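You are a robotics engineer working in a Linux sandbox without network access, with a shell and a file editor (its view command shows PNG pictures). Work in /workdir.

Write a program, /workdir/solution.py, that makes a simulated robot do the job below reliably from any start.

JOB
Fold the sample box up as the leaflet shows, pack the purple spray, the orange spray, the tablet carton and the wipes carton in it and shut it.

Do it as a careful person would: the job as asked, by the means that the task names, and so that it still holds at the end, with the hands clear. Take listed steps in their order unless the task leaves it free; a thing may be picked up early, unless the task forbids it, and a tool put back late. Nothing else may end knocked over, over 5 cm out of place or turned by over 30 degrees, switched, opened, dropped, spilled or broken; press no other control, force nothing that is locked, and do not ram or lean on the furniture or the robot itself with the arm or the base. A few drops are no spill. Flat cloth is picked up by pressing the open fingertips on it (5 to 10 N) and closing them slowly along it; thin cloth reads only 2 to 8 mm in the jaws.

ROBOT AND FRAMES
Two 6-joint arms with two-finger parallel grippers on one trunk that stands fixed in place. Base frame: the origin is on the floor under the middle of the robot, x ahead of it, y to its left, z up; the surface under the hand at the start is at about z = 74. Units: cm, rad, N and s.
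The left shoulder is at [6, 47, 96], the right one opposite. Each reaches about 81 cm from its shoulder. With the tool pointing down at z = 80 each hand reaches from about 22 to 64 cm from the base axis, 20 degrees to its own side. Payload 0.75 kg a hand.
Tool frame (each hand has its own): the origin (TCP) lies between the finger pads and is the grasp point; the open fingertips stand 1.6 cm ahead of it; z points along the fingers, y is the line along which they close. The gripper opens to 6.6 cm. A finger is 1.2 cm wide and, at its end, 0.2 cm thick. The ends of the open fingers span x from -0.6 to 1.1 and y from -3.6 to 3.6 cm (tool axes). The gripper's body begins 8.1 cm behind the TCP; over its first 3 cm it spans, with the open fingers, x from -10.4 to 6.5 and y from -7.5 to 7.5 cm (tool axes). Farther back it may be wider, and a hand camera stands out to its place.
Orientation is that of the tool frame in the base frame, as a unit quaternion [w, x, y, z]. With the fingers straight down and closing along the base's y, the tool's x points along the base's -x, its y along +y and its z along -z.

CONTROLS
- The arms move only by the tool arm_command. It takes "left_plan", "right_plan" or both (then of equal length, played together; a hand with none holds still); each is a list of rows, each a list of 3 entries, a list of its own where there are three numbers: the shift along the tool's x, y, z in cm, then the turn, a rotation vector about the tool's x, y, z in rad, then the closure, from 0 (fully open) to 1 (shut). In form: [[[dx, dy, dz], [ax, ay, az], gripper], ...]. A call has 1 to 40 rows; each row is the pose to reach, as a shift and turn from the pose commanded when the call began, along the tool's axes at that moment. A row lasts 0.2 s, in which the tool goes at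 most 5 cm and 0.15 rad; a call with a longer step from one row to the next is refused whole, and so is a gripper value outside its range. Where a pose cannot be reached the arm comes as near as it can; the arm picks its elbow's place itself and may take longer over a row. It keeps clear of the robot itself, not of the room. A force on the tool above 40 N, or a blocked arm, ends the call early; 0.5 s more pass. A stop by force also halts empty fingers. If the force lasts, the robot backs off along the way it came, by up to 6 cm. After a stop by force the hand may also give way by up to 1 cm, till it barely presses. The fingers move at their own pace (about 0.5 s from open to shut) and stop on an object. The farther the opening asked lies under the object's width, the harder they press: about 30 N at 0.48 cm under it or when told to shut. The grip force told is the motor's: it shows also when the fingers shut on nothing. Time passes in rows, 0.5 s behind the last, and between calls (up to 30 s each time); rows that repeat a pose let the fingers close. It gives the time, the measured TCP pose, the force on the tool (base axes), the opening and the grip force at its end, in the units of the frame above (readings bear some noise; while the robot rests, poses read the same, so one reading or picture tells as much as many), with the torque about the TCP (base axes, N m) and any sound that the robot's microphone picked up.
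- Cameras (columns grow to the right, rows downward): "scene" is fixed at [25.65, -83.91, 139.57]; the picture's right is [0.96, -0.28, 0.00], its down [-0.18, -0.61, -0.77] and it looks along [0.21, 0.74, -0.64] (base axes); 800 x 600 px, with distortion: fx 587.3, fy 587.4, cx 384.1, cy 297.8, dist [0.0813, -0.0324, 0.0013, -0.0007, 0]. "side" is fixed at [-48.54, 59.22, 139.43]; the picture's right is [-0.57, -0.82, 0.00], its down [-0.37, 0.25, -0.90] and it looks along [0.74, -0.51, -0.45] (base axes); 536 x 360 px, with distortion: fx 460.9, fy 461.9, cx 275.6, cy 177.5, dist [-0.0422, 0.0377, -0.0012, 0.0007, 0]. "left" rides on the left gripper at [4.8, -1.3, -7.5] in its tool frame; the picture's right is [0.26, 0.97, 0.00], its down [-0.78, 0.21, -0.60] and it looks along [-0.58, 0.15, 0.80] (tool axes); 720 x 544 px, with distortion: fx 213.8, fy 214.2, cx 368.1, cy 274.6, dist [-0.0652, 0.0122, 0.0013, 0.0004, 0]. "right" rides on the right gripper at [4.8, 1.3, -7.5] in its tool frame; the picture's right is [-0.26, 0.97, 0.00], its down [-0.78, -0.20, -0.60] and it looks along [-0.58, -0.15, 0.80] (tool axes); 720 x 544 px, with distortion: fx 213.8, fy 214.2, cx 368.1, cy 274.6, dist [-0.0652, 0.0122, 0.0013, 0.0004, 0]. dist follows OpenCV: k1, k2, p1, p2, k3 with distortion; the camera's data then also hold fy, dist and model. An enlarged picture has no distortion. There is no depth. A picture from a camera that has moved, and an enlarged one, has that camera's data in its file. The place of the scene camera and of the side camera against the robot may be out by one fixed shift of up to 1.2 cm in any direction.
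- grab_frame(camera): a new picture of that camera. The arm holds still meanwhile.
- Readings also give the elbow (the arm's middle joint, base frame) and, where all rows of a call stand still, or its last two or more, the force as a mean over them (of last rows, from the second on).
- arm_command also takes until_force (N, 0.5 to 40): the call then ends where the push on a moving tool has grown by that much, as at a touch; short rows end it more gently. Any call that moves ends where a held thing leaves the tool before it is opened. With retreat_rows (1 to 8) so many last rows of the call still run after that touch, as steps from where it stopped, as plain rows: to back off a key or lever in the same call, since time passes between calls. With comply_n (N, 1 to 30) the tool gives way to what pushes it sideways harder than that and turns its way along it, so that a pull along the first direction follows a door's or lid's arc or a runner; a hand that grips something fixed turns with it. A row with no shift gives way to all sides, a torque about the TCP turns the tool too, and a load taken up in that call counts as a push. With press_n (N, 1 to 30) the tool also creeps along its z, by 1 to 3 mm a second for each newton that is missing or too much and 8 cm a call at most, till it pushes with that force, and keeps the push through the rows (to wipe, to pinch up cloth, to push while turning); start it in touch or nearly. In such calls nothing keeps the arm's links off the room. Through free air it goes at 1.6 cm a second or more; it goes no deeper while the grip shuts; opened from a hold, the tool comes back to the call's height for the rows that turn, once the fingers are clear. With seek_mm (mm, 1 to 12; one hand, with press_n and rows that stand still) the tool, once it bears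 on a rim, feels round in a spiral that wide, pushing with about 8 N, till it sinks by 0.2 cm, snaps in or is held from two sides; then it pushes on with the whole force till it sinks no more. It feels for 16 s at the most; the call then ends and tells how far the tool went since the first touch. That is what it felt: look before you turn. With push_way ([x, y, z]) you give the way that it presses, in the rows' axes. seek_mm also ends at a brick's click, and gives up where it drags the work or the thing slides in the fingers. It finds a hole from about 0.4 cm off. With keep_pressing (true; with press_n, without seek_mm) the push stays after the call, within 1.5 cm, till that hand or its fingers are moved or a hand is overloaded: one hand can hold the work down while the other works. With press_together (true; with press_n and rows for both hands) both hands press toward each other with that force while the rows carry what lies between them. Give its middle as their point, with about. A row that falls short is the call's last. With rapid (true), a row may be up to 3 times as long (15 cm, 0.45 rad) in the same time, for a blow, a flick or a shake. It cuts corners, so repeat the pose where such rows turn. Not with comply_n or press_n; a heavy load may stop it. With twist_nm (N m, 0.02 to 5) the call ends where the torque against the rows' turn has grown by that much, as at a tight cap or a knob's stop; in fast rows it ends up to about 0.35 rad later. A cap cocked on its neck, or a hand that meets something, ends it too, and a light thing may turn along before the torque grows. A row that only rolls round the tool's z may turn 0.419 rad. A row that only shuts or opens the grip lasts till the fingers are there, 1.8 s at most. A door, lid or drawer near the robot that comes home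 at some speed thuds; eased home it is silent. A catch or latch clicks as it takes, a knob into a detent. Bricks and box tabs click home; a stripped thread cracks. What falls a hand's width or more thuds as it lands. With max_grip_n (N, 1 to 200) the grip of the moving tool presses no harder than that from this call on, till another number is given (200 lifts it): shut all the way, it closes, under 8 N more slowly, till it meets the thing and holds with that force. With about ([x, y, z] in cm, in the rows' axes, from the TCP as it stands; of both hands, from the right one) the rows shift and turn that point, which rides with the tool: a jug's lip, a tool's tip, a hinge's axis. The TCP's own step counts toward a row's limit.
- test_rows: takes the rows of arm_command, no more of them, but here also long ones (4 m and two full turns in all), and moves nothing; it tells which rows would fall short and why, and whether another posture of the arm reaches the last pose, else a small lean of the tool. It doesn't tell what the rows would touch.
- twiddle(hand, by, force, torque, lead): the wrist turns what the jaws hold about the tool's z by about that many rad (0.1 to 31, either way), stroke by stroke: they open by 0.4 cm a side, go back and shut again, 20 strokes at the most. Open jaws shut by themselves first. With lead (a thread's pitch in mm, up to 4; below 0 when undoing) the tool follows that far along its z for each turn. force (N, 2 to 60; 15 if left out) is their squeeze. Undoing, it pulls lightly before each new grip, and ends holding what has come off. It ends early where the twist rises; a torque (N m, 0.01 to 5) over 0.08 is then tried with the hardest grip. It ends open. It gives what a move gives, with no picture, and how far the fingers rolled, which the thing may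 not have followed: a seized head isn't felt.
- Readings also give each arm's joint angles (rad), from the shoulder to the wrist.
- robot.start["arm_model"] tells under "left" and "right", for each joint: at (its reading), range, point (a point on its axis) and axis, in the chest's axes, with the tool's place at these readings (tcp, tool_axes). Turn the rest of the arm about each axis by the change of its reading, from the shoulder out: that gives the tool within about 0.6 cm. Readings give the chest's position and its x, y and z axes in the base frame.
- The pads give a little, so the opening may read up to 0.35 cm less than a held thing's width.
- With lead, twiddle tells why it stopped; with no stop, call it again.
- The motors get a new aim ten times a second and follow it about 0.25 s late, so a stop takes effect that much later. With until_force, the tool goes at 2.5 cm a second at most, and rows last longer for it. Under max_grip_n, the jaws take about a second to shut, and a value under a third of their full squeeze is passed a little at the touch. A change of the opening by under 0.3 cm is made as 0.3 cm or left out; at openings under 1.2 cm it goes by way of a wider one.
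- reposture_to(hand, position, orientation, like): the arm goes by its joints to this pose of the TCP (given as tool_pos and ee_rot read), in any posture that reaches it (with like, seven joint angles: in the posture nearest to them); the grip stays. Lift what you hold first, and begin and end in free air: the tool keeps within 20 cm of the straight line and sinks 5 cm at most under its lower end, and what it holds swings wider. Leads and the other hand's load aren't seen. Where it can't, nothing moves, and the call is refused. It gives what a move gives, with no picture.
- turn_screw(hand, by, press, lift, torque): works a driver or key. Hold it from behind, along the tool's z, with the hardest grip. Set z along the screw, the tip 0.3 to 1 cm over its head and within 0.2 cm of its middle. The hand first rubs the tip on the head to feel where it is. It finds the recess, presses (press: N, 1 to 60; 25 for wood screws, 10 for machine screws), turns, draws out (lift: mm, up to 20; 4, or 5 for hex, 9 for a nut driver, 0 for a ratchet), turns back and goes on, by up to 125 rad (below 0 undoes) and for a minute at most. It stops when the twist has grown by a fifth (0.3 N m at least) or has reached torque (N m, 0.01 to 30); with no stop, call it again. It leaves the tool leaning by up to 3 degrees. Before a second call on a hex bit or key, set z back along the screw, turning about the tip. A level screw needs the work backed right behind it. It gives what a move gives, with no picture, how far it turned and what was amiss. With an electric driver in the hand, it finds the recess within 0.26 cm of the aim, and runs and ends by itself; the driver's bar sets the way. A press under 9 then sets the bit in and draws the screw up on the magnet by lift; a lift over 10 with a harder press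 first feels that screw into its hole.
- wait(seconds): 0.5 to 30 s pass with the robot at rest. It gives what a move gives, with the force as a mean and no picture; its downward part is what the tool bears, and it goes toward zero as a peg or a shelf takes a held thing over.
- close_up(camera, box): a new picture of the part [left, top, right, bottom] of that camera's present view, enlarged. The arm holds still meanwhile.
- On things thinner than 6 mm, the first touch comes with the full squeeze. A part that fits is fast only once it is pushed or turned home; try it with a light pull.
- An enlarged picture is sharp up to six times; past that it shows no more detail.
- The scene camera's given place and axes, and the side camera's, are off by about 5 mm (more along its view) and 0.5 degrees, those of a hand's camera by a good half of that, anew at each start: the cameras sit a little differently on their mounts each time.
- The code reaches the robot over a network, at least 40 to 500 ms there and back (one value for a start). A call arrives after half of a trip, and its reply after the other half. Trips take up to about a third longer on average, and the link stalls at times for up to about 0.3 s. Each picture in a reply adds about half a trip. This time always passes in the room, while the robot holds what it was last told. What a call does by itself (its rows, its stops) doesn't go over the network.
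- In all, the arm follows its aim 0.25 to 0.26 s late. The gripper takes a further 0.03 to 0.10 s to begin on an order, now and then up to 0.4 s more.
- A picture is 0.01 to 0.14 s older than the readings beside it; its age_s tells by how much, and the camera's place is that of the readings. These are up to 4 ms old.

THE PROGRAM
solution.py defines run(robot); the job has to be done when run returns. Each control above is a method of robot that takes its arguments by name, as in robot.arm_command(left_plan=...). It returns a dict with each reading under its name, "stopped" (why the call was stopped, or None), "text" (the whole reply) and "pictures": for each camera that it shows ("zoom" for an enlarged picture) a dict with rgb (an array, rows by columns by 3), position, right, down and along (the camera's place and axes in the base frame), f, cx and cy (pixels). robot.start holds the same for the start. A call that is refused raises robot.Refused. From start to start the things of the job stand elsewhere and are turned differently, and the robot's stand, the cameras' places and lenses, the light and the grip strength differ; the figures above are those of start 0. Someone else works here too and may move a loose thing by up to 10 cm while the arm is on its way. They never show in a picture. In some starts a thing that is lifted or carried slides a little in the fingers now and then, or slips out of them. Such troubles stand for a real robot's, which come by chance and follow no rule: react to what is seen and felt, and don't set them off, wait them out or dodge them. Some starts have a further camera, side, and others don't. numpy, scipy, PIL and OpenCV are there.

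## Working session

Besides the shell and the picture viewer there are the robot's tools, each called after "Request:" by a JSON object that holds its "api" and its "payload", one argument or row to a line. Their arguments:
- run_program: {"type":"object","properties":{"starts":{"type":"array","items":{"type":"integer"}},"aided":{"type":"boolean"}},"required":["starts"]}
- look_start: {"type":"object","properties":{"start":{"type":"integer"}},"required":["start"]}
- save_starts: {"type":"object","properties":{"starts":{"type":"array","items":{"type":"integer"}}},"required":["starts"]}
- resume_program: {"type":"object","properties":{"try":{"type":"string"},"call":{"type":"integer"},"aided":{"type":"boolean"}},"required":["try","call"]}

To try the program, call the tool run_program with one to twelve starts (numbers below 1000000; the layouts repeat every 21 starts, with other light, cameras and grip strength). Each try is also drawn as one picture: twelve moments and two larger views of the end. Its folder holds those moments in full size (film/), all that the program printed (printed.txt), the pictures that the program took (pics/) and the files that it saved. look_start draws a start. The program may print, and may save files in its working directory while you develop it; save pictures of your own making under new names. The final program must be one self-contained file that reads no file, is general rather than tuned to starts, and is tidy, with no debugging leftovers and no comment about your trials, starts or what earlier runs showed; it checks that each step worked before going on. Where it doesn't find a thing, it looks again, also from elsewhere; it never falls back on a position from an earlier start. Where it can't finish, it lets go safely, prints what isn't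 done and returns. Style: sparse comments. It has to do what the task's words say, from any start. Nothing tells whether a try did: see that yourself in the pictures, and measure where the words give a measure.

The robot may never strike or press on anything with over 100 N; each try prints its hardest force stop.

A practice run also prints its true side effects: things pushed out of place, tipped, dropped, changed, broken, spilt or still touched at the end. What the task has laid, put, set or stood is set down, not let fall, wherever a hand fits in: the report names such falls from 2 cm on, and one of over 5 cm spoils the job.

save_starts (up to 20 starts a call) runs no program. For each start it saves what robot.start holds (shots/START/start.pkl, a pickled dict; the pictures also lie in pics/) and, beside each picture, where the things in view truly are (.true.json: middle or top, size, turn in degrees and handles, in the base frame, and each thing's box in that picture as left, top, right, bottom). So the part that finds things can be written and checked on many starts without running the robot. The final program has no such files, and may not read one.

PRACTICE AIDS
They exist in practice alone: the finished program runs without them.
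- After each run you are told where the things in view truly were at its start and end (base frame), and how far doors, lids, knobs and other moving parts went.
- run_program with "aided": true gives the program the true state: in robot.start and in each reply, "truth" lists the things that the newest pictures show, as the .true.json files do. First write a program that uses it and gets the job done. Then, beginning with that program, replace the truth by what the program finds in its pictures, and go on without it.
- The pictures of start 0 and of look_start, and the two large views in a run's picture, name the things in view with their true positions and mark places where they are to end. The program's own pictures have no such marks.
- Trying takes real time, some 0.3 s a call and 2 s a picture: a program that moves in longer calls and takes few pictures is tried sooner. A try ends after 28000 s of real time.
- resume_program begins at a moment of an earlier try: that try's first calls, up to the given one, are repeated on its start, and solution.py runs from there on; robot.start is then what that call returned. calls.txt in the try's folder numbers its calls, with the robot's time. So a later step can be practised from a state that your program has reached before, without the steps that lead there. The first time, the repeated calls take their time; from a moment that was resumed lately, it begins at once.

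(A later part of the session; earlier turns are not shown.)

Request:
{"api": "run_program", "payload": {
  "starts": [131,153,145,158,174,166,144,128],
  "aided": true
}}

```text
start 131: the program ran to its end; ended at 2280 s after 1827 calls; force stops 2, the hardest at 40 N; side effects: none; picture: runs/125_start131/film.png
truly, at the start (base frame, cm): sample box middle [46.2, -2.8, 74.1], turned -158.0 degrees; purple spray middle [41.0, 25.5, 76.1], turned -8.0 degrees; sample box inside top [46.3, -3.0, 74.3], turned -158.0 degrees; orange spray middle [47.3, 24.6, 76.1], turned -8.0 degrees; tablet carton middle [70.6, 25.2, 75.1], turned -24.0 degrees; wipes carton middle [60.8, 16.8, 75.0], turned -103.0 degrees; sample box right side middle [35.0, -7.4, 74.1], turned to 0.0 degrees (shut 90.0, open 0.0); sample box right front ear middle [31.0, 2.5, 74.1], turned to -0.0 degrees (shut 90.0, open 0.0); sample box right back ear middle [39.1, -17.1, 74.1], turned to 0.0 degrees (shut 90.0, open 0.0); bottle rest middle [44.1, 25.0, 74.6], turned -8.0 degrees; sample box front wall middle [42.2, 7.0, 74.1], turned to -0.0 degrees (shut 90.0, open 0.0); sample box back wall middle [50.2, -12.6, 74.1], turned to -0.0 degrees (shut 90.0, open 0.0); sample box wall top middle [41.2, 9.5, 74.1], turned to -0.0 degrees (shut 90.0, open 0.0); sample box inner wall middle [40.1, 12.0, 74.1], turned to 0.0 degrees (shut 90.0, open 0.0); sample box right lid wing middle [43.9, -26.4, 74.1], turned to 0.0 degrees (shut 90.0, open 0.0); sample box left front ear middle [53.3, 11.7, 74.1], turned to -0.0 degrees (shut 90.0, open 0.0)
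truly, at the end (base frame, cm): sample box middle [35.0, 8.5, 74.1], turned 180.0 degrees; sample box wall top middle [35.0, 16.4, 79.0], turned to 82.5 degrees (shut 90.0, open 0.0); sample box right front ear middle [28.3, 16.4, 76.6], turned to 89.6 degrees (shut 90.0, open 0.0); sample box front wall middle [35.0, 16.7, 76.6], turned to 89.4 degrees (shut 90.0, open 0.0); sample box inner wall middle [35.0, 16.0, 76.7], turned to 96.6 degrees (shut 90.0, open 0.0); sample box lid flap middle [35.0, 15.6, 76.7], turned to 85.9 degrees (shut 90.0, open 0.0); bottle rest middle [43.3, 25.1, 74.6], turned -8.0 degrees; sample box left front ear middle [41.8, 16.3, 76.6], turned to 89.6 degrees (shut 90.0, open 0.0); sample box right side middle [25.3, 8.6, 76.6], turned to 89.4 degrees (shut 90.0, open 0.0); sample box right lid wing middle [25.8, 8.2, 76.9], turned to 89.7 degrees (shut 90.0, open 0.0); sample box lid middle [35.0, 7.8, 78.8], turned to 93.8 degrees (shut 90.0, open 0.0); sample box left lid wing middle [44.1, 8.0, 76.9], turned to 91.2 degrees (shut 90.0, open 0.0); sample box left side middle [44.6, 8.5, 76.6], turned to 89.4 degrees (shut 90.0, open 0.0); sample box right back ear middle [27.9, 0.8, 76.6], turned to 89.6 degrees (shut 90.0, open 0.0); folded teal t-shirt middle [52.7, -62.0, 76.9], turned -89.0 degrees; sample box back wall middle [34.9, 0.3, 76.6], turned to 87.5 degrees (shut 90.0, open 0.0)
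truly, parts that move: sample box right side turns from 90 (shut) to 0 (open) degrees: 0 at the start, 0 to 160.5 on the way, 89.4 at the end; sample box right front ear turns from 90 (shut) to 0 (open) degrees: -0 at the start, -76.6 to 170.4 on the way, 89.6 at the end; sample box right back ear turns from 90 (shut) to 0 (open) degrees: 0 at the start, -76.5 to 170.1 on the way, 89.6 at the end; sample box front wall turns from 90 (shut) to 0 (open) degrees: -0 at the start, -1.2 to 90.6 on the way, 89.4 at the end; sample box back wall turns from 90 (shut) to 0 (open) degrees: -0 at the start, -0.3 to 90.5 on the way, 87.5 at the end; sample box wall top turns from 90 (shut) to 0 (open) degrees: -0 at the start, -0 to 97.2 on the way, 82.5 at the end; sample box inner wall turns from 90 (shut) to 0 (open) degrees: 0 at the start, 0 to 108.3 on the way, 96.6 at the end; sample box right lid wing turns from 90 (shut) to 0 (open) degrees: 0 at the start, 0 to 162.4 on the way, 89.7 at the end
the box is folded, packed and shut

start 153: the program ran to its end; ended at 1718 s after 1542 calls; force stops 1, the hardest at 42 N; side effects: none; picture: runs/125_start153/film.png
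truly, at the start (base frame, cm): sample box middle [47.9, -7.4, 74.1], turned -165.0 degrees; purple spray middle [39.1, 17.7, 76.1], turned 92.0 degrees; sample box inside top [47.9, -7.5, 74.3], turned -165.0 degrees; orange spray middle [38.9, 24.1, 76.1], turned 92.0 degrees; tablet carton middle [71.8, 23.4, 75.1], turned 26.0 degrees; wipes carton middle [59.0, 24.8, 75.0], turned 72.0 degrees; sample box right side middle [36.3, -10.5, 74.1], turned to 0.0 degrees (shut 90.0, open 0.0); sample box right front ear middle [33.4, -0.2, 74.1], turned to -0.0 degrees (shut 90.0, open 0.0); sample box right back ear middle [39.1, -20.7, 74.1], turned to 0.0 degrees (shut 90.0, open 0.0); bottle rest middle [39.1, 20.9, 74.6], turned 92.0 degrees; sample box front wall middle [45.1, 2.8, 74.1], turned to -0.0 degrees (shut 90.0, open 0.0); sample box wall top middle [44.4, 5.5, 74.1], turned to -0.0 degrees (shut 90.0, open 0.0); sample box inner wall middle [43.7, 8.1, 74.1], turned to 0.0 degrees (shut 90.0, open 0.0); sample box back wall middle [50.7, -17.6, 74.1], turned to -0.0 degrees (shut 90.0, open 0.0); sample box right lid wing middle [42.8, -30.5, 74.1], turned to 0.0 degrees (shut 90.0, open 0.0); sample box left side middle [59.5, -4.2, 74.1], turned to 0.0 degrees (shut 90.0, open 0.0)
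truly, at the end (base frame, cm): sample box middle [35.5, 0.5, 74.1], turned 168.0 degrees; purple spray middle [35.7, -5.2, 75.9], turned -102.0 degrees; orange spray middle [36.9, -2.4, 75.9], turned 78.0 degrees; tablet carton middle [32.5, 3.8, 75.4], turned 79.0 degrees; wipes carton middle [39.4, 1.8, 75.3], turned 78.0 degrees; bottle rest middle [39.2, 21.1, 74.6], turned 92.0 degrees; sample box wall top middle [37.2, 8.1, 79.0], turned to 81.0 degrees (shut 90.0, open 0.0); sample box front wall middle [37.3, 8.4, 76.6], turned to 89.6 degrees (shut 90.0, open 0.0); sample box back wall middle [33.8, -7.5, 76.6], turned to 89.9 degrees (shut 90.0, open 0.0); sample box inner wall middle [37.2, 7.8, 76.7], turned to 99.5 degrees (shut 90.0, open 0.0); sample box lid flap middle [37.1, 7.5, 76.7], turned to 87.4 degrees (shut 90.0, open 0.0); sample box left back ear middle [40.7, -8.7, 76.6], turned to 89.6 degrees (shut 90.0, open 0.0); sample box right side middle [26.1, 2.5, 76.6], turned to 89.3 degrees (shut 90.0, open 0.0); sample box right lid wing middle [26.5, 2.2, 76.9], turned to 90.3 degrees (shut 90.0, open 0.0); sample box lid middle [35.4, 0.0, 78.8], turned to 91.3 degrees (shut 90.0, open 0.0); folded teal t-shirt middle [52.7, -62.0, 76.9], turned -89.0 degrees
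truly, parts that move: sample box right side turns from 90 (shut) to 0 (open) degrees: 0 at the start, 0 to 161.8 on the way, 89.3 at the end; sample box right front ear turns from 90 (shut) to 0 (open) degrees: -0 at the start, -78.9 to 167.7 on the way, 89.6 at the end; sample box right back ear turns from 90 (shut) to 0 (open) degrees: 0 at the start, -78.9 to 170.4 on the way, 89.6 at the end; sample box front wall turns from 90 (shut) to 0 (open) degrees: -0 at the start, -0.5 to 90.6 on the way, 89.6 at the end; sample box wall top turns from 90 (shut) to 0 (open) degrees: -0 at the start, -0 to 97.6 on the way, 81 at the end; sample box inner wall turns from 90 (shut) to 0 (open) degrees: 0 at the start, 0 to 110.2 on the way, 99.5 at the end; sample box back wall turns from 90 (shut) to 0 (open) degrees: -0 at the start, -0.2 to 90.5 on the way, 89.9 at the end; sample box right lid wing turns from 90 (shut) to 0 (open) degrees: 0 at the start, 0 to 164.5 on the way, 90.3 at the end
the box is folded, packed and shut

start 145: the program ran to its end; ended at 1709 s after 1540 calls; force stops 0; side effects: none; picture: runs/125_start145/film.png
truly, at the start (base frame, cm): sample box middle [35.3, -6.8, 74.1], turned -149.0 degrees; purple spray middle [33.6, 24.0, 76.1], turned 180.0 degrees; sample box inside top [35.4, -6.9, 74.3], turned -149.0 degrees; orange spray middle [27.2, 24.0, 76.1], turned 180.0 degrees; tablet carton middle [59.2, 17.9, 75.1], turned 53.0 degrees; wipes carton middle [46.8, 19.5, 75.0], turned 164.0 degrees; bottle rest middle [30.4, 24.0, 74.6], turned 180.0 degrees; sample box back wall middle [40.7, -15.9, 74.1], turned to -0.0 degrees (shut 90.0, open 0.0); sample box right side middle [24.9, -13.0, 74.1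], turned to 0.0 degrees (shut 90.0, open 0.0); sample box front wall middle [29.9, 2.3, 74.1], turned to -0.0 degrees (shut 90.0, open 0.0); sample box right back ear middle [30.3, -22.0, 74.1], turned to 0.0 degrees (shut 90.0, open 0.0); sample box left side middle [45.7, -0.6, 74.1], turned to 0.0 degrees (shut 90.0, open 0.0); sample box wall top middle [28.5, 4.7, 74.1], turned to -0.0 degrees (shut 90.0, open 0.0); sample box right front ear middle [19.4, -3.7, 74.1], turned to -0.0 degrees (shut 90.0, open 0.0); sample box left back ear middle [51.0, -9.7, 74.1], turned to 0.0 degrees (shut 90.0, open 0.0); sample box left front ear middle [40.2, 8.6, 74.1], turned to -0.0 degrees (shut 90.0, open 0.0)
truly, at the end (base frame, cm): sample box middle [36.5, 2.1, 74.1], turned 180.0 degrees; bottle rest middle [29.7, 24.0, 74.6], turned -179.0 degrees; sample box right front ear middle [29.8, 10.0, 76.6], turned to 89.6 degrees (shut 90.0, open 0.0); sample box wall top middle [36.5, 9.9, 79.0], turned to 80.5 degrees (shut 90.0, open 0.0); sample box front wall middle [36.6, 10.2, 76.6], turned to 89.5 degrees (shut 90.0, open 0.0); sample box inner wall middle [36.5, 9.5, 76.7], turned to 98.5 degrees (shut 90.0, open 0.0); sample box lid flap middle [36.5, 9.2, 76.6], turned to 88.8 degrees (shut 90.0, open 0.0); folded teal t-shirt middle [42.6, -62.0, 76.9], turned -89.0 degrees; sample box right back ear middle [29.4, -5.7, 76.6], turned to 89.6 degrees (shut 90.0, open 0.0); folded teal t-shirt middle [42.2, -61.8, 74.9], turned -91.0 degrees; sample box back wall middle [36.4, -6.1, 76.6], turned to 90.0 degrees (shut 90.0, open 0.0); sample box right side middle [26.8, 2.1, 76.6], turned to 89.3 degrees (shut 90.0, open 0.0); sample box right lid wing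 middle [27.3, 1.9, 76.9], turned to 89.4 degrees (shut 90.0, open 0.0); sample box lid middle [36.5, 1.6, 78.8], turned to 91.5 degrees (shut 90.0, open 0.0); sample box left lid wing middle [45.6, 1.8, 76.9], turned to 93.2 degrees (shut 90.0, open 0.0); sample box left side middle [46.2, 2.0, 76.6], turned to 89.3 degrees (shut 90.0, open 0.0)
truly, parts that move: sample box back wall turns from 90 (shut) to 0 (open) degrees: -0 at the start, -0.2 to 90.5 on the way, 90 at the end; sample box right side turns from 90 (shut) to 0 (open) degrees: 0 at the start, 0 to 161.5 on the way, 89.3 at the end; sample box front wall turns from 90 (shut) to 0 (open) degrees: -0 at the start, -2.9 to 90.6 on the way, 89.5 at the end; sample box right back ear turns from 90 (shut) to 0 (open) degrees: 0 at the start, -78.9 to 168.3 on the way, 89.6 at the end; sample box left side turns from 90 (shut) to 0 (open) degrees: 0 at the start, 0 to 152.1 on the way, 89.3 at the end; sample box wall top turns from 90 (shut) to 0 (open) degrees: -0 at the start, -0 to 97.2 on the way, 80.5 at the end; sample box right front ear turns from 90 (shut) to 0 (open) degrees: -0 at the start, -78.9 to 170.8 on the way, 89.6 at the end; sample box left back ear turns from 90 (shut) to 0 (open) degrees: 0 at the start, -41.2 to 161.8 on the way, 89.6 at the end
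the box is folded, packed and shut

start 158: the program ran to its end; ended at 1900 s after 1628 calls; force stops 4, the hardest at 40 N; side effects: none; picture: runs/125_start158/film.png
truly, at the start (base frame, cm): sample box middle [46.0, -11.4, 74.1], turned -154.0 degrees; purple spray middle [35.3, 20.0, 76.1], turned -87.0 degrees; sample box inside top [46.1, -11.5, 74.3], turned -154.0 degrees; orange spray middle [35.6, 13.6, 76.1], turned -87.0 degrees; tablet carton middle [48.8, 21.5, 75.1], turned 118.0 degrees; wipes carton middle [57.4, 19.8, 75.0], turned 63.0 degrees; sample box right front ear middle [30.5, -6.9, 74.1], turned to -0.0 degrees (shut 90.0, open 0.0); sample box wall top middle [40.2, 0.6, 74.1], turned to -0.0 degrees (shut 90.0, open 0.0); sample box right side middle [35.1, -16.6, 74.1], turned to 0.0 degrees (shut 90.0, open 0.0); sample box front wall middle [41.4, -1.8, 74.1], turned to -0.0 degrees (shut 90.0, open 0.0); sample box inner wall middle [39.1, 3.1, 74.1], turned to 0.0 degrees (shut 90.0, open 0.0); bottle rest middle [35.4, 16.8, 74.6], turned -87.0 degrees; sample box right back ear middle [39.7, -26.1, 74.1], turned to 0.0 degrees (shut 90.0, open 0.0); sample box left front ear middle [52.2, 3.5, 74.1], turned to -0.0 degrees (shut 90.0, open 0.0); sample box back wall middle [50.5, -20.9, 74.1], turned to -0.0 degrees (shut 90.0, open 0.0); sample box left side middle [56.9, -6.2, 74.1], turned to 0.0 degrees (shut 90.0, open 0.0)
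truly, at the end (base frame, cm): sample box middle [31.9, -1.9, 74.1], turned 168.0 degrees; bottle rest middle [35.8, 17.3, 74.6], turned -88.0 degrees; sample box back wall middle [30.2, -9.9, 76.6], turned to 88.9 degrees (shut 90.0, open 0.0); sample box right back ear middle [23.4, -8.2, 76.6], turned to 89.5 degrees (shut 90.0, open 0.0); sample box right front ear middle [26.8, 7.1, 76.6], turned to 89.6 degrees (shut 90.0, open 0.0); sample box wall top middle [33.4, 5.8, 79.0], turned to 79.2 degrees (shut 90.0, open 0.0); sample box front wall middle [33.5, 6.1, 76.6], turned to 89.5 degrees (shut 90.0, open 0.0); sample box inner wall middle [33.4, 5.4, 76.7], turned to 99.8 degrees (shut 90.0, open 0.0); sample box lid flap middle [33.3, 5.0, 76.7], turned to 87.7 degrees (shut 90.0, open 0.0); sample box lid middle [31.7, -2.5, 78.8], turned to 92.3 degrees (shut 90.0, open 0.0); sample box left lid wing middle [40.9, -4.1, 76.9], turned to 88.0 degrees (shut 90.0, open 0.0); sample box right lid wing middle [22.8, -0.4, 76.9], turned to 91.9 degrees (shut 90.0, open 0.0); sample box left side middle [41.3, -3.8, 76.6], turned to 89.3 degrees (shut 90.0, open 0.0); sample box right side middle [22.4, 0.0, 76.6], turned to 89.3 degrees (shut 90.0, open 0.0); folded teal t-shirt middle [47.7, -67.0, 76.9], turned -89.0 degrees; folded teal t-shirt middle [47.2, -66.8, 74.9], turned -91.0 degrees
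truly, parts that move: sample box right front ear turns from 90 (shut) to 0 (open) degrees: -0 at the start, -77.5 to 162.2 on the way, 89.6 at the end; sample box wall top turns from 90 (shut) to 0 (open) degrees: -0 at the start, -0 to 97.6 on the way, 79.2 at the end; sample box right side turns from 90 (shut) to 0 (open) degrees: 0 at the start, 0 to 160.7 on the way, 89.3 at the end; sample box front wall turns from 90 (shut) to 0 (open) degrees: -0 at the start, -2.2 to 90.6 on the way, 89.5 at the end; sample box inner wall turns from 90 (shut) to 0 (open) degrees: 0 at the start, 0 to 114.3 on the way, 99.8 at the end; sample box right back ear turns from 90 (shut) to 0 (open) degrees: 0 at the start, -77.4 to 172 on the way, 89.5 at the end; sample box left front ear turns from 90 (shut) to 0 (open) degrees: -0 at the start, -78.9 to 161 on the way, 89.6 at the end; sample box back wall turns from 90 (shut) to 0 (open) degrees: -0 at the start, -0.5 to 90.5 on the way, 88.9 at the end
the box is folded, packed and shut

start 174: the program ran to its end; ended at 1640 s after 1523 calls; force stops 0; side effects: none; picture: runs/125_start174/film.png
truly, at the start (base frame, cm): sample box middle [47.9, -7.4, 74.1], turned -165.0 degrees; purple spray middle [39.1, 17.7, 76.1], turned 92.0 degrees; sample box inside top [47.9, -7.5, 74.3], turned -165.0 degrees; orange spray middle [38.9, 24.1, 76.1], turned 92.0 degrees; tablet carton middle [71.8, 23.4, 75.1], turned 26.0 degrees; wipes carton middle [59.1, 24.7, 75.0], turned 72.0 degrees; sample box right front ear middle [33.4, -0.2, 74.1], turned to -0.0 degrees (shut 90.0, open 0.0); sample box right side middle [36.3, -10.6, 74.1], turned to 0.0 degrees (shut 90.0, open 0.0); bottle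 rest middle [39.1, 20.9, 74.6], turned 92.0 degrees; sample box front wall middle [45.1, 2.8, 74.1], turned to -0.0 degrees (shut 90.0, open 0.0); sample box wall top middle [44.4, 5.5, 74.1], turned to -0.0 degrees (shut 90.0, open 0.0); sample box inner wall middle [43.7, 8.1, 74.1], turned to 0.0 degrees (shut 90.0, open 0.0); sample box right back ear middle [39.1, -20.7, 74.1], turned to 0.0 degrees (shut 90.0, open 0.0); sample box back wall middle [50.7, -17.6, 74.1], turned to -0.0 degrees (shut 90.0, open 0.0); sample box left front ear middle [56.7, 6.2, 74.1], turned to -0.0 degrees (shut 90.0, open 0.0); sample box left side middle [59.5, -4.2, 74.1], turned to 0.0 degrees (shut 90.0, open 0.0)
truly, at the end (base frame, cm): purple spray middle [36.5, -3.0, 75.9], turned 92.0 degrees; orange spray middle [35.7, 0.7, 75.8], turned -86.0 degrees; tablet carton middle [31.8, 5.0, 75.4], turned 92.0 degrees; wipes carton middle [39.5, 5.1, 75.3], turned 90.0 degrees; bottle rest middle [39.3, 20.7, 74.6], turned 91.0 degrees; sample box right front ear middle [28.9, 10.5, 76.6], turned to 89.6 degrees (shut 90.0, open 0.0); sample box wall top middle [35.7, 10.5, 79.0], turned to 79.4 degrees (shut 90.0, open 0.0); sample box front wall middle [35.7, 10.9, 76.6], turned to 89.5 degrees (shut 90.0, open 0.0); sample box inner wall middle [35.7, 10.2, 76.7], turned to 99.6 degrees (shut 90.0, open 0.0); sample box lid flap middle [35.7, 9.8, 76.7], turned to 89.0 degrees (shut 90.0, open 0.0); sample box left front ear middle [42.4, 10.5, 76.6], turned to 89.6 degrees (shut 90.0, open 0.0); sample box back wall middle [35.7, -5.5, 76.6], turned to 89.9 degrees (shut 90.0, open 0.0); sample box right side middle [26.0, 2.6, 76.6], turned to 89.3 degrees (shut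 90.0, open 0.0); sample box right lid wing middle [26.5, 2.4, 77.0], turned to 90.3 degrees (shut 90.0, open 0.0); sample box lid middle [35.7, 2.2, 78.8], turned to 91.2 degrees (shut 90.0, open 0.0); sample box left back ear middle [42.7, -5.1, 76.6], turned to 89.6 degrees (shut 90.0, open 0.0)
truly, parts that move: sample box right front ear turns from 90 (shut) to 0 (open) degrees: -0 at the start, -77.7 to 166.1 on the way, 89.6 at the end; sample box right side turns from 90 (shut) to 0 (open) degrees: 0 at the start, 0 to 160.8 on the way, 89.3 at the end; sample box front wall turns from 90 (shut) to 0 (open) degrees: -0 at the start, -0 to 90.6 on the way, 89.5 at the end; sample box wall top turns from 90 (shut) to 0 (open) degrees: -0 at the start, -0 to 97.7 on the way, 79.4 at the end; sample box inner wall turns from 90 (shut) to 0 (open) degrees: 0 at the start, 0 to 112.4 on the way, 99.6 at the end; sample box right back ear turns from 90 (shut) to 0 (open) degrees: 0 at the start, -77.7 to 167.3 on the way, 89.6 at the end; sample box back wall turns from 90 (shut) to 0 (open) degrees: -0 at the start, -0.3 to 90.5 on the way, 89.9 at the end; sample box left front ear turns from 90 (shut) to 0 (open) degrees: -0 at the start, -78.7 to 172 on the way, 89.6 at the end
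the box is folded, packed and shut

start 166: the program ran to its end; ended at 1704 s after 1591 calls; force stops 1, the hardest at 40 N; side effects: none; picture: runs/125_start166/film.png
truly, at the start (base frame, cm): sample box middle [35.3, -6.8, 74.1], turned -149.0 degrees; purple spray middle [33.6, 24.0, 76.1], turned 180.0 degrees; sample box inside top [35.4, -6.9, 74.3], turned -149.0 degrees; orange spray middle [27.2, 24.0, 76.1], turned 180.0 degrees; tablet carton middle [59.2, 17.9, 75.1], turned 53.0 degrees; wipes carton middle [46.8, 19.6, 75.0], turned 164.0 degrees; bottle rest middle [30.4, 24.1, 74.6], turned 180.0 degrees; sample box right side middle [24.9, -12.9, 74.1], turned to 0.0 degrees (shut 90.0, open 0.0); sample box front wall middle [29.9, 2.3, 74.1], turned to -0.0 degrees (shut 90.0, open 0.0); sample box right front ear middle [19.4, -3.7, 74.1], turned to -0.0 degrees (shut 90.0, open 0.0); sample box wall top middle [28.5, 4.7, 74.1], turned to -0.0 degrees (shut 90.0, open 0.0); sample box inner wall middle [27.1, 7.0, 74.1], turned to 0.0 degrees (shut 90.0, open 0.0); sample box back wall middle [40.7, -15.9, 74.1], turned to -0.0 degrees (shut 90.0, open 0.0); sample box right back ear middle [30.3, -22.0, 74.1], turned to 0.0 degrees (shut 90.0, open 0.0); sample box left side middle [45.7, -0.6, 74.1], turned to 0.0 degrees (shut 90.0, open 0.0); sample box left front ear middle [40.2, 8.6, 74.1], turned to -0.0 degrees (shut 90.0, open 0.0)
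truly, at the end (base frame, cm): sample box middle [38.7, 3.6, 74.1], turned 179.0 degrees; bottle rest middle [29.0, 24.2, 74.6], turned -180.0 degrees; sample box right front ear middle [32.0, 11.5, 76.6], turned to 89.6 degrees (shut 90.0, open 0.0); sample box wall top middle [38.8, 11.5, 79.0], turned to 81.7 degrees (shut 90.0, open 0.0); sample box front wall middle [38.8, 11.8, 76.6], turned to 89.5 degrees (shut 90.0, open 0.0); sample box inner wall middle [38.8, 11.1, 76.7], turned to 97.3 degrees (shut 90.0, open 0.0); sample box lid flap middle [38.8, 10.7, 76.6], turned to 86.7 degrees (shut 90.0, open 0.0); folded teal t-shirt middle [42.7, -62.0, 76.9], turned -89.0 degrees; folded teal t-shirt middle [42.2, -61.8, 74.9], turned -91.0 degrees; sample box right back ear middle [31.7, -4.2, 76.6], turned to 89.4 degrees (shut 90.0, open 0.0); sample box right side middle [29.0, 3.7, 76.6], turned to 89.4 degrees (shut 90.0, open 0.0); sample box right lid wing middle [29.5, 3.3, 76.9], turned to 89.2 degrees (shut 90.0, open 0.0); sample box back wall middle [38.6, -4.6, 76.6], turned to 88.1 degrees (shut 90.0, open 0.0); sample box lid middle [38.7, 3.0, 78.8], turned to 93.1 degrees (shut 90.0, open 0.0); sample box left lid wing middle [47.9, 3.1, 76.9], turned to 89.8 degrees (shut 90.0, open 0.0); sample box left side middle [48.4, 3.5, 76.6], turned to 89.4 degrees (shut 90.0, open 0.0)
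truly, parts that move: sample box right side turns from 90 (shut) to 0 (open) degrees: 0 at the start, 0 to 161.6 on the way, 89.4 at the end; sample box front wall turns from 90 (shut) to 0 (open) degrees: -0 at the start, -3.3 to 90.6 on the way, 89.5 at the end; sample box right front ear turns from 90 (shut) to 0 (open) degrees: -0 at the start, -78.9 to 171.2 on the way, 89.6 at the end; sample box wall top turns from 90 (shut) to 0 (open) degrees: -0 at the start, -0.1 to 97.9 on the way, 81.7 at the end; sample box inner wall turns from 90 (shut) to 0 (open) degrees: 0 at the start, 0 to 109.1 on the way, 97.3 at the end; sample box back wall turns from 90 (shut) to 0 (open) degrees: -0 at the start, -0.2 to 90.5 on the way, 88.1 at the end; sample box right back ear turns from 90 (shut) to 0 (open) degrees: 0 at the start, -78.9 to 172 on the way, 89.4 at the end; sample box left side turns from 90 (shut) to 0 (open) degrees: 0 at the start, 0 to 150.2 on the way, 89.4 at the end
the box is folded, packed and shut

start 144: the program ran to its end; ended at 1832 s after 1468 calls; force stops 1, the hardest at 40 N; side effects: none; picture: runs/125_start144/film.png
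truly, at the start (base frame, cm): sample box middle [45.5, -5.3, 74.1], turned -169.0 degrees; purple spray middle [29.4, 26.4, 76.1], turned -77.0 degrees; sample box inside top [45.6, -5.5, 74.3], turned -169.0 degrees; orange spray middle [30.8, 20.2, 76.1], turned -77.0 degrees; tablet carton middle [41.7, 27.6, 75.1], turned -73.0 degrees; wipes carton middle [49.8, 25.7, 75.0], turned 24.0 degrees; sample box right front ear middle [31.6, 2.9, 74.1], turned to -0.0 degrees (shut 90.0, open 0.0); sample box right side middle [33.7, -7.6, 74.1], turned to 0.0 degrees (shut 90.0, open 0.0); bottle rest middle [30.0, 23.3, 74.6], turned -77.0 degrees; sample box front wall middle [43.5, 5.1, 74.1], turned to -0.0 degrees (shut 90.0, open 0.0); sample box right back ear middle [35.7, -17.9, 74.1], turned to 0.0 degrees (shut 90.0, open 0.0); sample box wall top middle [43.0, 7.8, 74.1], turned to -0.0 degrees (shut 90.0, open 0.0); sample box inner wall middle [42.5, 10.4, 74.1], turned to 0.0 degrees (shut 90.0, open 0.0); sample box back wall middle [47.6, -15.7, 74.1], turned to -0.0 degrees (shut 90.0, open 0.0); sample box right lid wing middle [38.7, -28.0, 74.1], turned to 0.0 degrees (shut 90.0, open 0.0); sample box left front ear middle [55.3, 7.5, 74.1], turned to -0.0 degrees (shut 90.0, open 0.0)
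truly, at the end (base frame, cm): sample box middle [32.9, 3.9, 74.1], turned -168.0 degrees; purple spray middle [34.5, -2.2, 75.8], turned 106.0 degrees; orange spray middle [33.3, 1.0, 75.9], turned -78.0 degrees; tablet carton middle [28.8, 5.1, 75.4], turned 102.0 degrees; bottle rest middle [30.0, 23.9, 74.6], turned -78.0 degrees; sample box wall top middle [31.2, 11.5, 79.0], turned to 87.1 degrees (shut 90.0, open 0.0); sample box front wall middle [31.2, 11.9, 76.6], turned to 89.4 degrees (shut 90.0, open 0.0); sample box inner wall middle [31.3, 11.2, 76.6], turned to 92.2 degrees (shut 90.0, open 0.0); sample box lid flap middle [31.4, 10.7, 76.6], turned to 85.4 degrees (shut 90.0, open 0.0); folded teal t-shirt middle [42.7, -62.0, 76.9], turned -89.0 degrees; folded teal t-shirt middle [42.2, -61.8, 74.9], turned -91.0 degrees; sample box right back ear middle [27.7, -5.2, 76.5], turned to 89.5 degrees (shut 90.0, open 0.0); sample box lid middle [33.0, 3.2, 78.7], turned to 94.1 degrees (shut 90.0, open 0.0); sample box back wall middle [34.6, -4.2, 76.6], turned to 87.5 degrees (shut 90.0, open 0.0); sample box left side middle [42.3, 5.9, 76.6], turned to 89.5 degrees (shut 90.0, open 0.0); sample box left lid wing middle [42.0, 5.3, 76.9], turned to 88.4 degrees (shut 90.0, open 0.0)
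truly, parts that move: sample box right front ear turns from 90 (shut) to 0 (open) degrees: -0 at the start, -78.9 to 172 on the way, 89.6 at the end; sample box right side turns from 90 (shut) to 0 (open) degrees: 0 at the start, 0 to 161.3 on the way, 90.8 at the end; sample box front wall turns from 90 (shut) to 0 (open) degrees: -0 at the start, -2 to 90.6 on the way, 89.4 at the end; sample box right back ear turns from 90 (shut) to 0 (open) degrees: 0 at the start, -78.9 to 170.7 on the way, 89.5 at the end; sample box wall top turns from 90 (shut) to 0 (open) degrees: -0 at the start, -0 to 97.7 on the way, 87.1 at the end; sample box inner wall turns from 90 (shut) to 0 (open) degrees: 0 at the start, 0 to 109.4 on the way, 92.2 at the end; sample box back wall turns from 90 (shut) to 0 (open) degrees: -0 at the start, -0.4 to 90.5 on the way, 87.5 at the end; sample box right lid wing turns from 90 (shut) to 0 (open) degrees: 0 at the start, 0 to 164.7 on the way, 89.8 at the end
the box is folded, packed and shut

start 128: the program ran to its end; ended at 2158 s after 2077 calls; force stops 0; side effects: none; picture: runs/125_start128/film.png
truly, at the start (base frame, cm): sample box middle [44.7, -5.1, 74.1], turned -178.0 degrees; purple spray middle [37.3, 22.3, 76.1], turned -3.0 degrees; sample box inside top [44.7, -5.3, 74.3], turned -178.0 degrees; orange spray middle [43.7, 22.0, 76.1], turned -3.0 degrees; tablet carton middle [63.2, 12.3, 75.1], turned 94.0 degrees; wipes carton middle [63.0, 21.2, 75.0], turned 13.0 degrees; sample box right side middle [32.7, -5.5, 74.1], turned to 0.0 degrees (shut 90.0, open 0.0); bottle rest middle [40.4, 22.1, 74.6], turned -3.0 degrees; sample box right back ear middle [33.0, -16.0, 74.1],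 turned to 0.0 degrees (shut 90.0, open 0.0); sample box right front ear middle [32.4, 5.3, 74.1], turned to -0.0 degrees (shut 90.0, open 0.0); sample box inner wall middle [44.3, 10.9, 74.1], turned to 0.0 degrees (shut 90.0, open 0.0); sample box back wall middle [45.0, -15.7, 74.1], turned to -0.0 degrees (shut 90.0, open 0.0); sample box right lid wing middle [34.3, -26.4, 74.1], turned to 0.0 degrees (shut 90.0, open 0.0); sample box wall top middle [44.4, 8.2, 74.1], turned to -0.0 degrees (shut 90.0, open 0.0); sample box front wall middle [44.5, 5.4, 74.1], turned to -0.0 degrees (shut 90.0, open 0.0); sample box lid middle [45.3, -25.7, 74.1], turned to 0.0 degrees (shut 90.0, open 0.0)
truly, at the end (base frame, cm): sample box middle [40.4, 8.2, 74.1], turned 176.0 degrees; purple spray middle [39.3, 2.2, 75.9], turned -94.0 degrees; sample box inside top [40.4, 8.0, 74.3], turned 176.0 degrees; orange spray middle [40.5, 5.3, 75.9], turned 81.0 degrees; tablet carton middle [44.3, 10.0, 75.4], turned -95.0 degrees; wipes carton middle [36.8, 12.7, 75.3], turned 85.0 degrees; sample box right front ear middle [34.2, 16.5, 76.6], turned to 89.6 degrees (shut 90.0, open 0.0); bottle rest middle [40.0, 22.5, 74.6], turned -4.0 degrees; sample box wall top middle [41.0, 16.0, 79.0], turned to 79.7 degrees (shut 90.0, open 0.0); sample box lid flap middle [40.9, 15.1, 78.3], turned to 90.2 degrees (shut 90.0, open 0.0); sample box front wall middle [41.0, 16.3, 76.6], turned to 89.5 degrees (shut 90.0, open 0.0); sample box inner wall middle [40.9, 15.6, 76.7], turned to 99.3 degrees (shut 90.0, open 0.0); sample box right lid wing middle [31.2, 8.6, 77.8], turned to 90.1 degrees (shut 90.0, open 0.0); sample box right side middle [30.7, 8.9, 76.6], turned to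 88.9 degrees (shut 90.0, open 0.0); sample box left front ear middle [47.7, 15.5, 76.6], turned to 89.6 degrees (shut 90.0, open 0.0); sample box lid middle [40.3, 7.4, 79.6], turned to 88.0 degrees (shut 90.0, open 0.0)
truly, parts that move: sample box right side turns from 90 (shut) to 0 (open) degrees: 0 at the start, 0 to 161.1 on the way, 88.9 at the end; sample box right back ear turns from 90 (shut) to 0 (open) degrees: 0 at the start, -78.3 to 169.6 on the way, 89.3 at the end; sample box right front ear turns from 90 (shut) to 0 (open) degrees: -0 at the start, -78.3 to 170.9 on the way, 89.6 at the end; sample box inner wall turns from 90 (shut) to 0 (open) degrees: 0 at the start, 0 to 109.7 on the way, 99.3 at the end; sample box back wall turns from 90 (shut) to 0 (open) degrees: -0 at the start, -0.1 to 90.5 on the way, 87 at the end; sample box right lid wing turns from 90 (shut) to 0 (open) degrees: 0 at the start, 0 to 166.5 on the way, 90.1 at the end; sample box wall top turns from 90 (shut) to 0 (open) degrees: -0 at the start, -0 to 97.7 on the way, 79.7 at the end; sample box front wall turns from 90 (shut) to 0 (open) degrees: -0 at the start, -2.1 to 90.6 on the way, 89.5 at the end
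the lid does not stay shut; not done: shutting it
```

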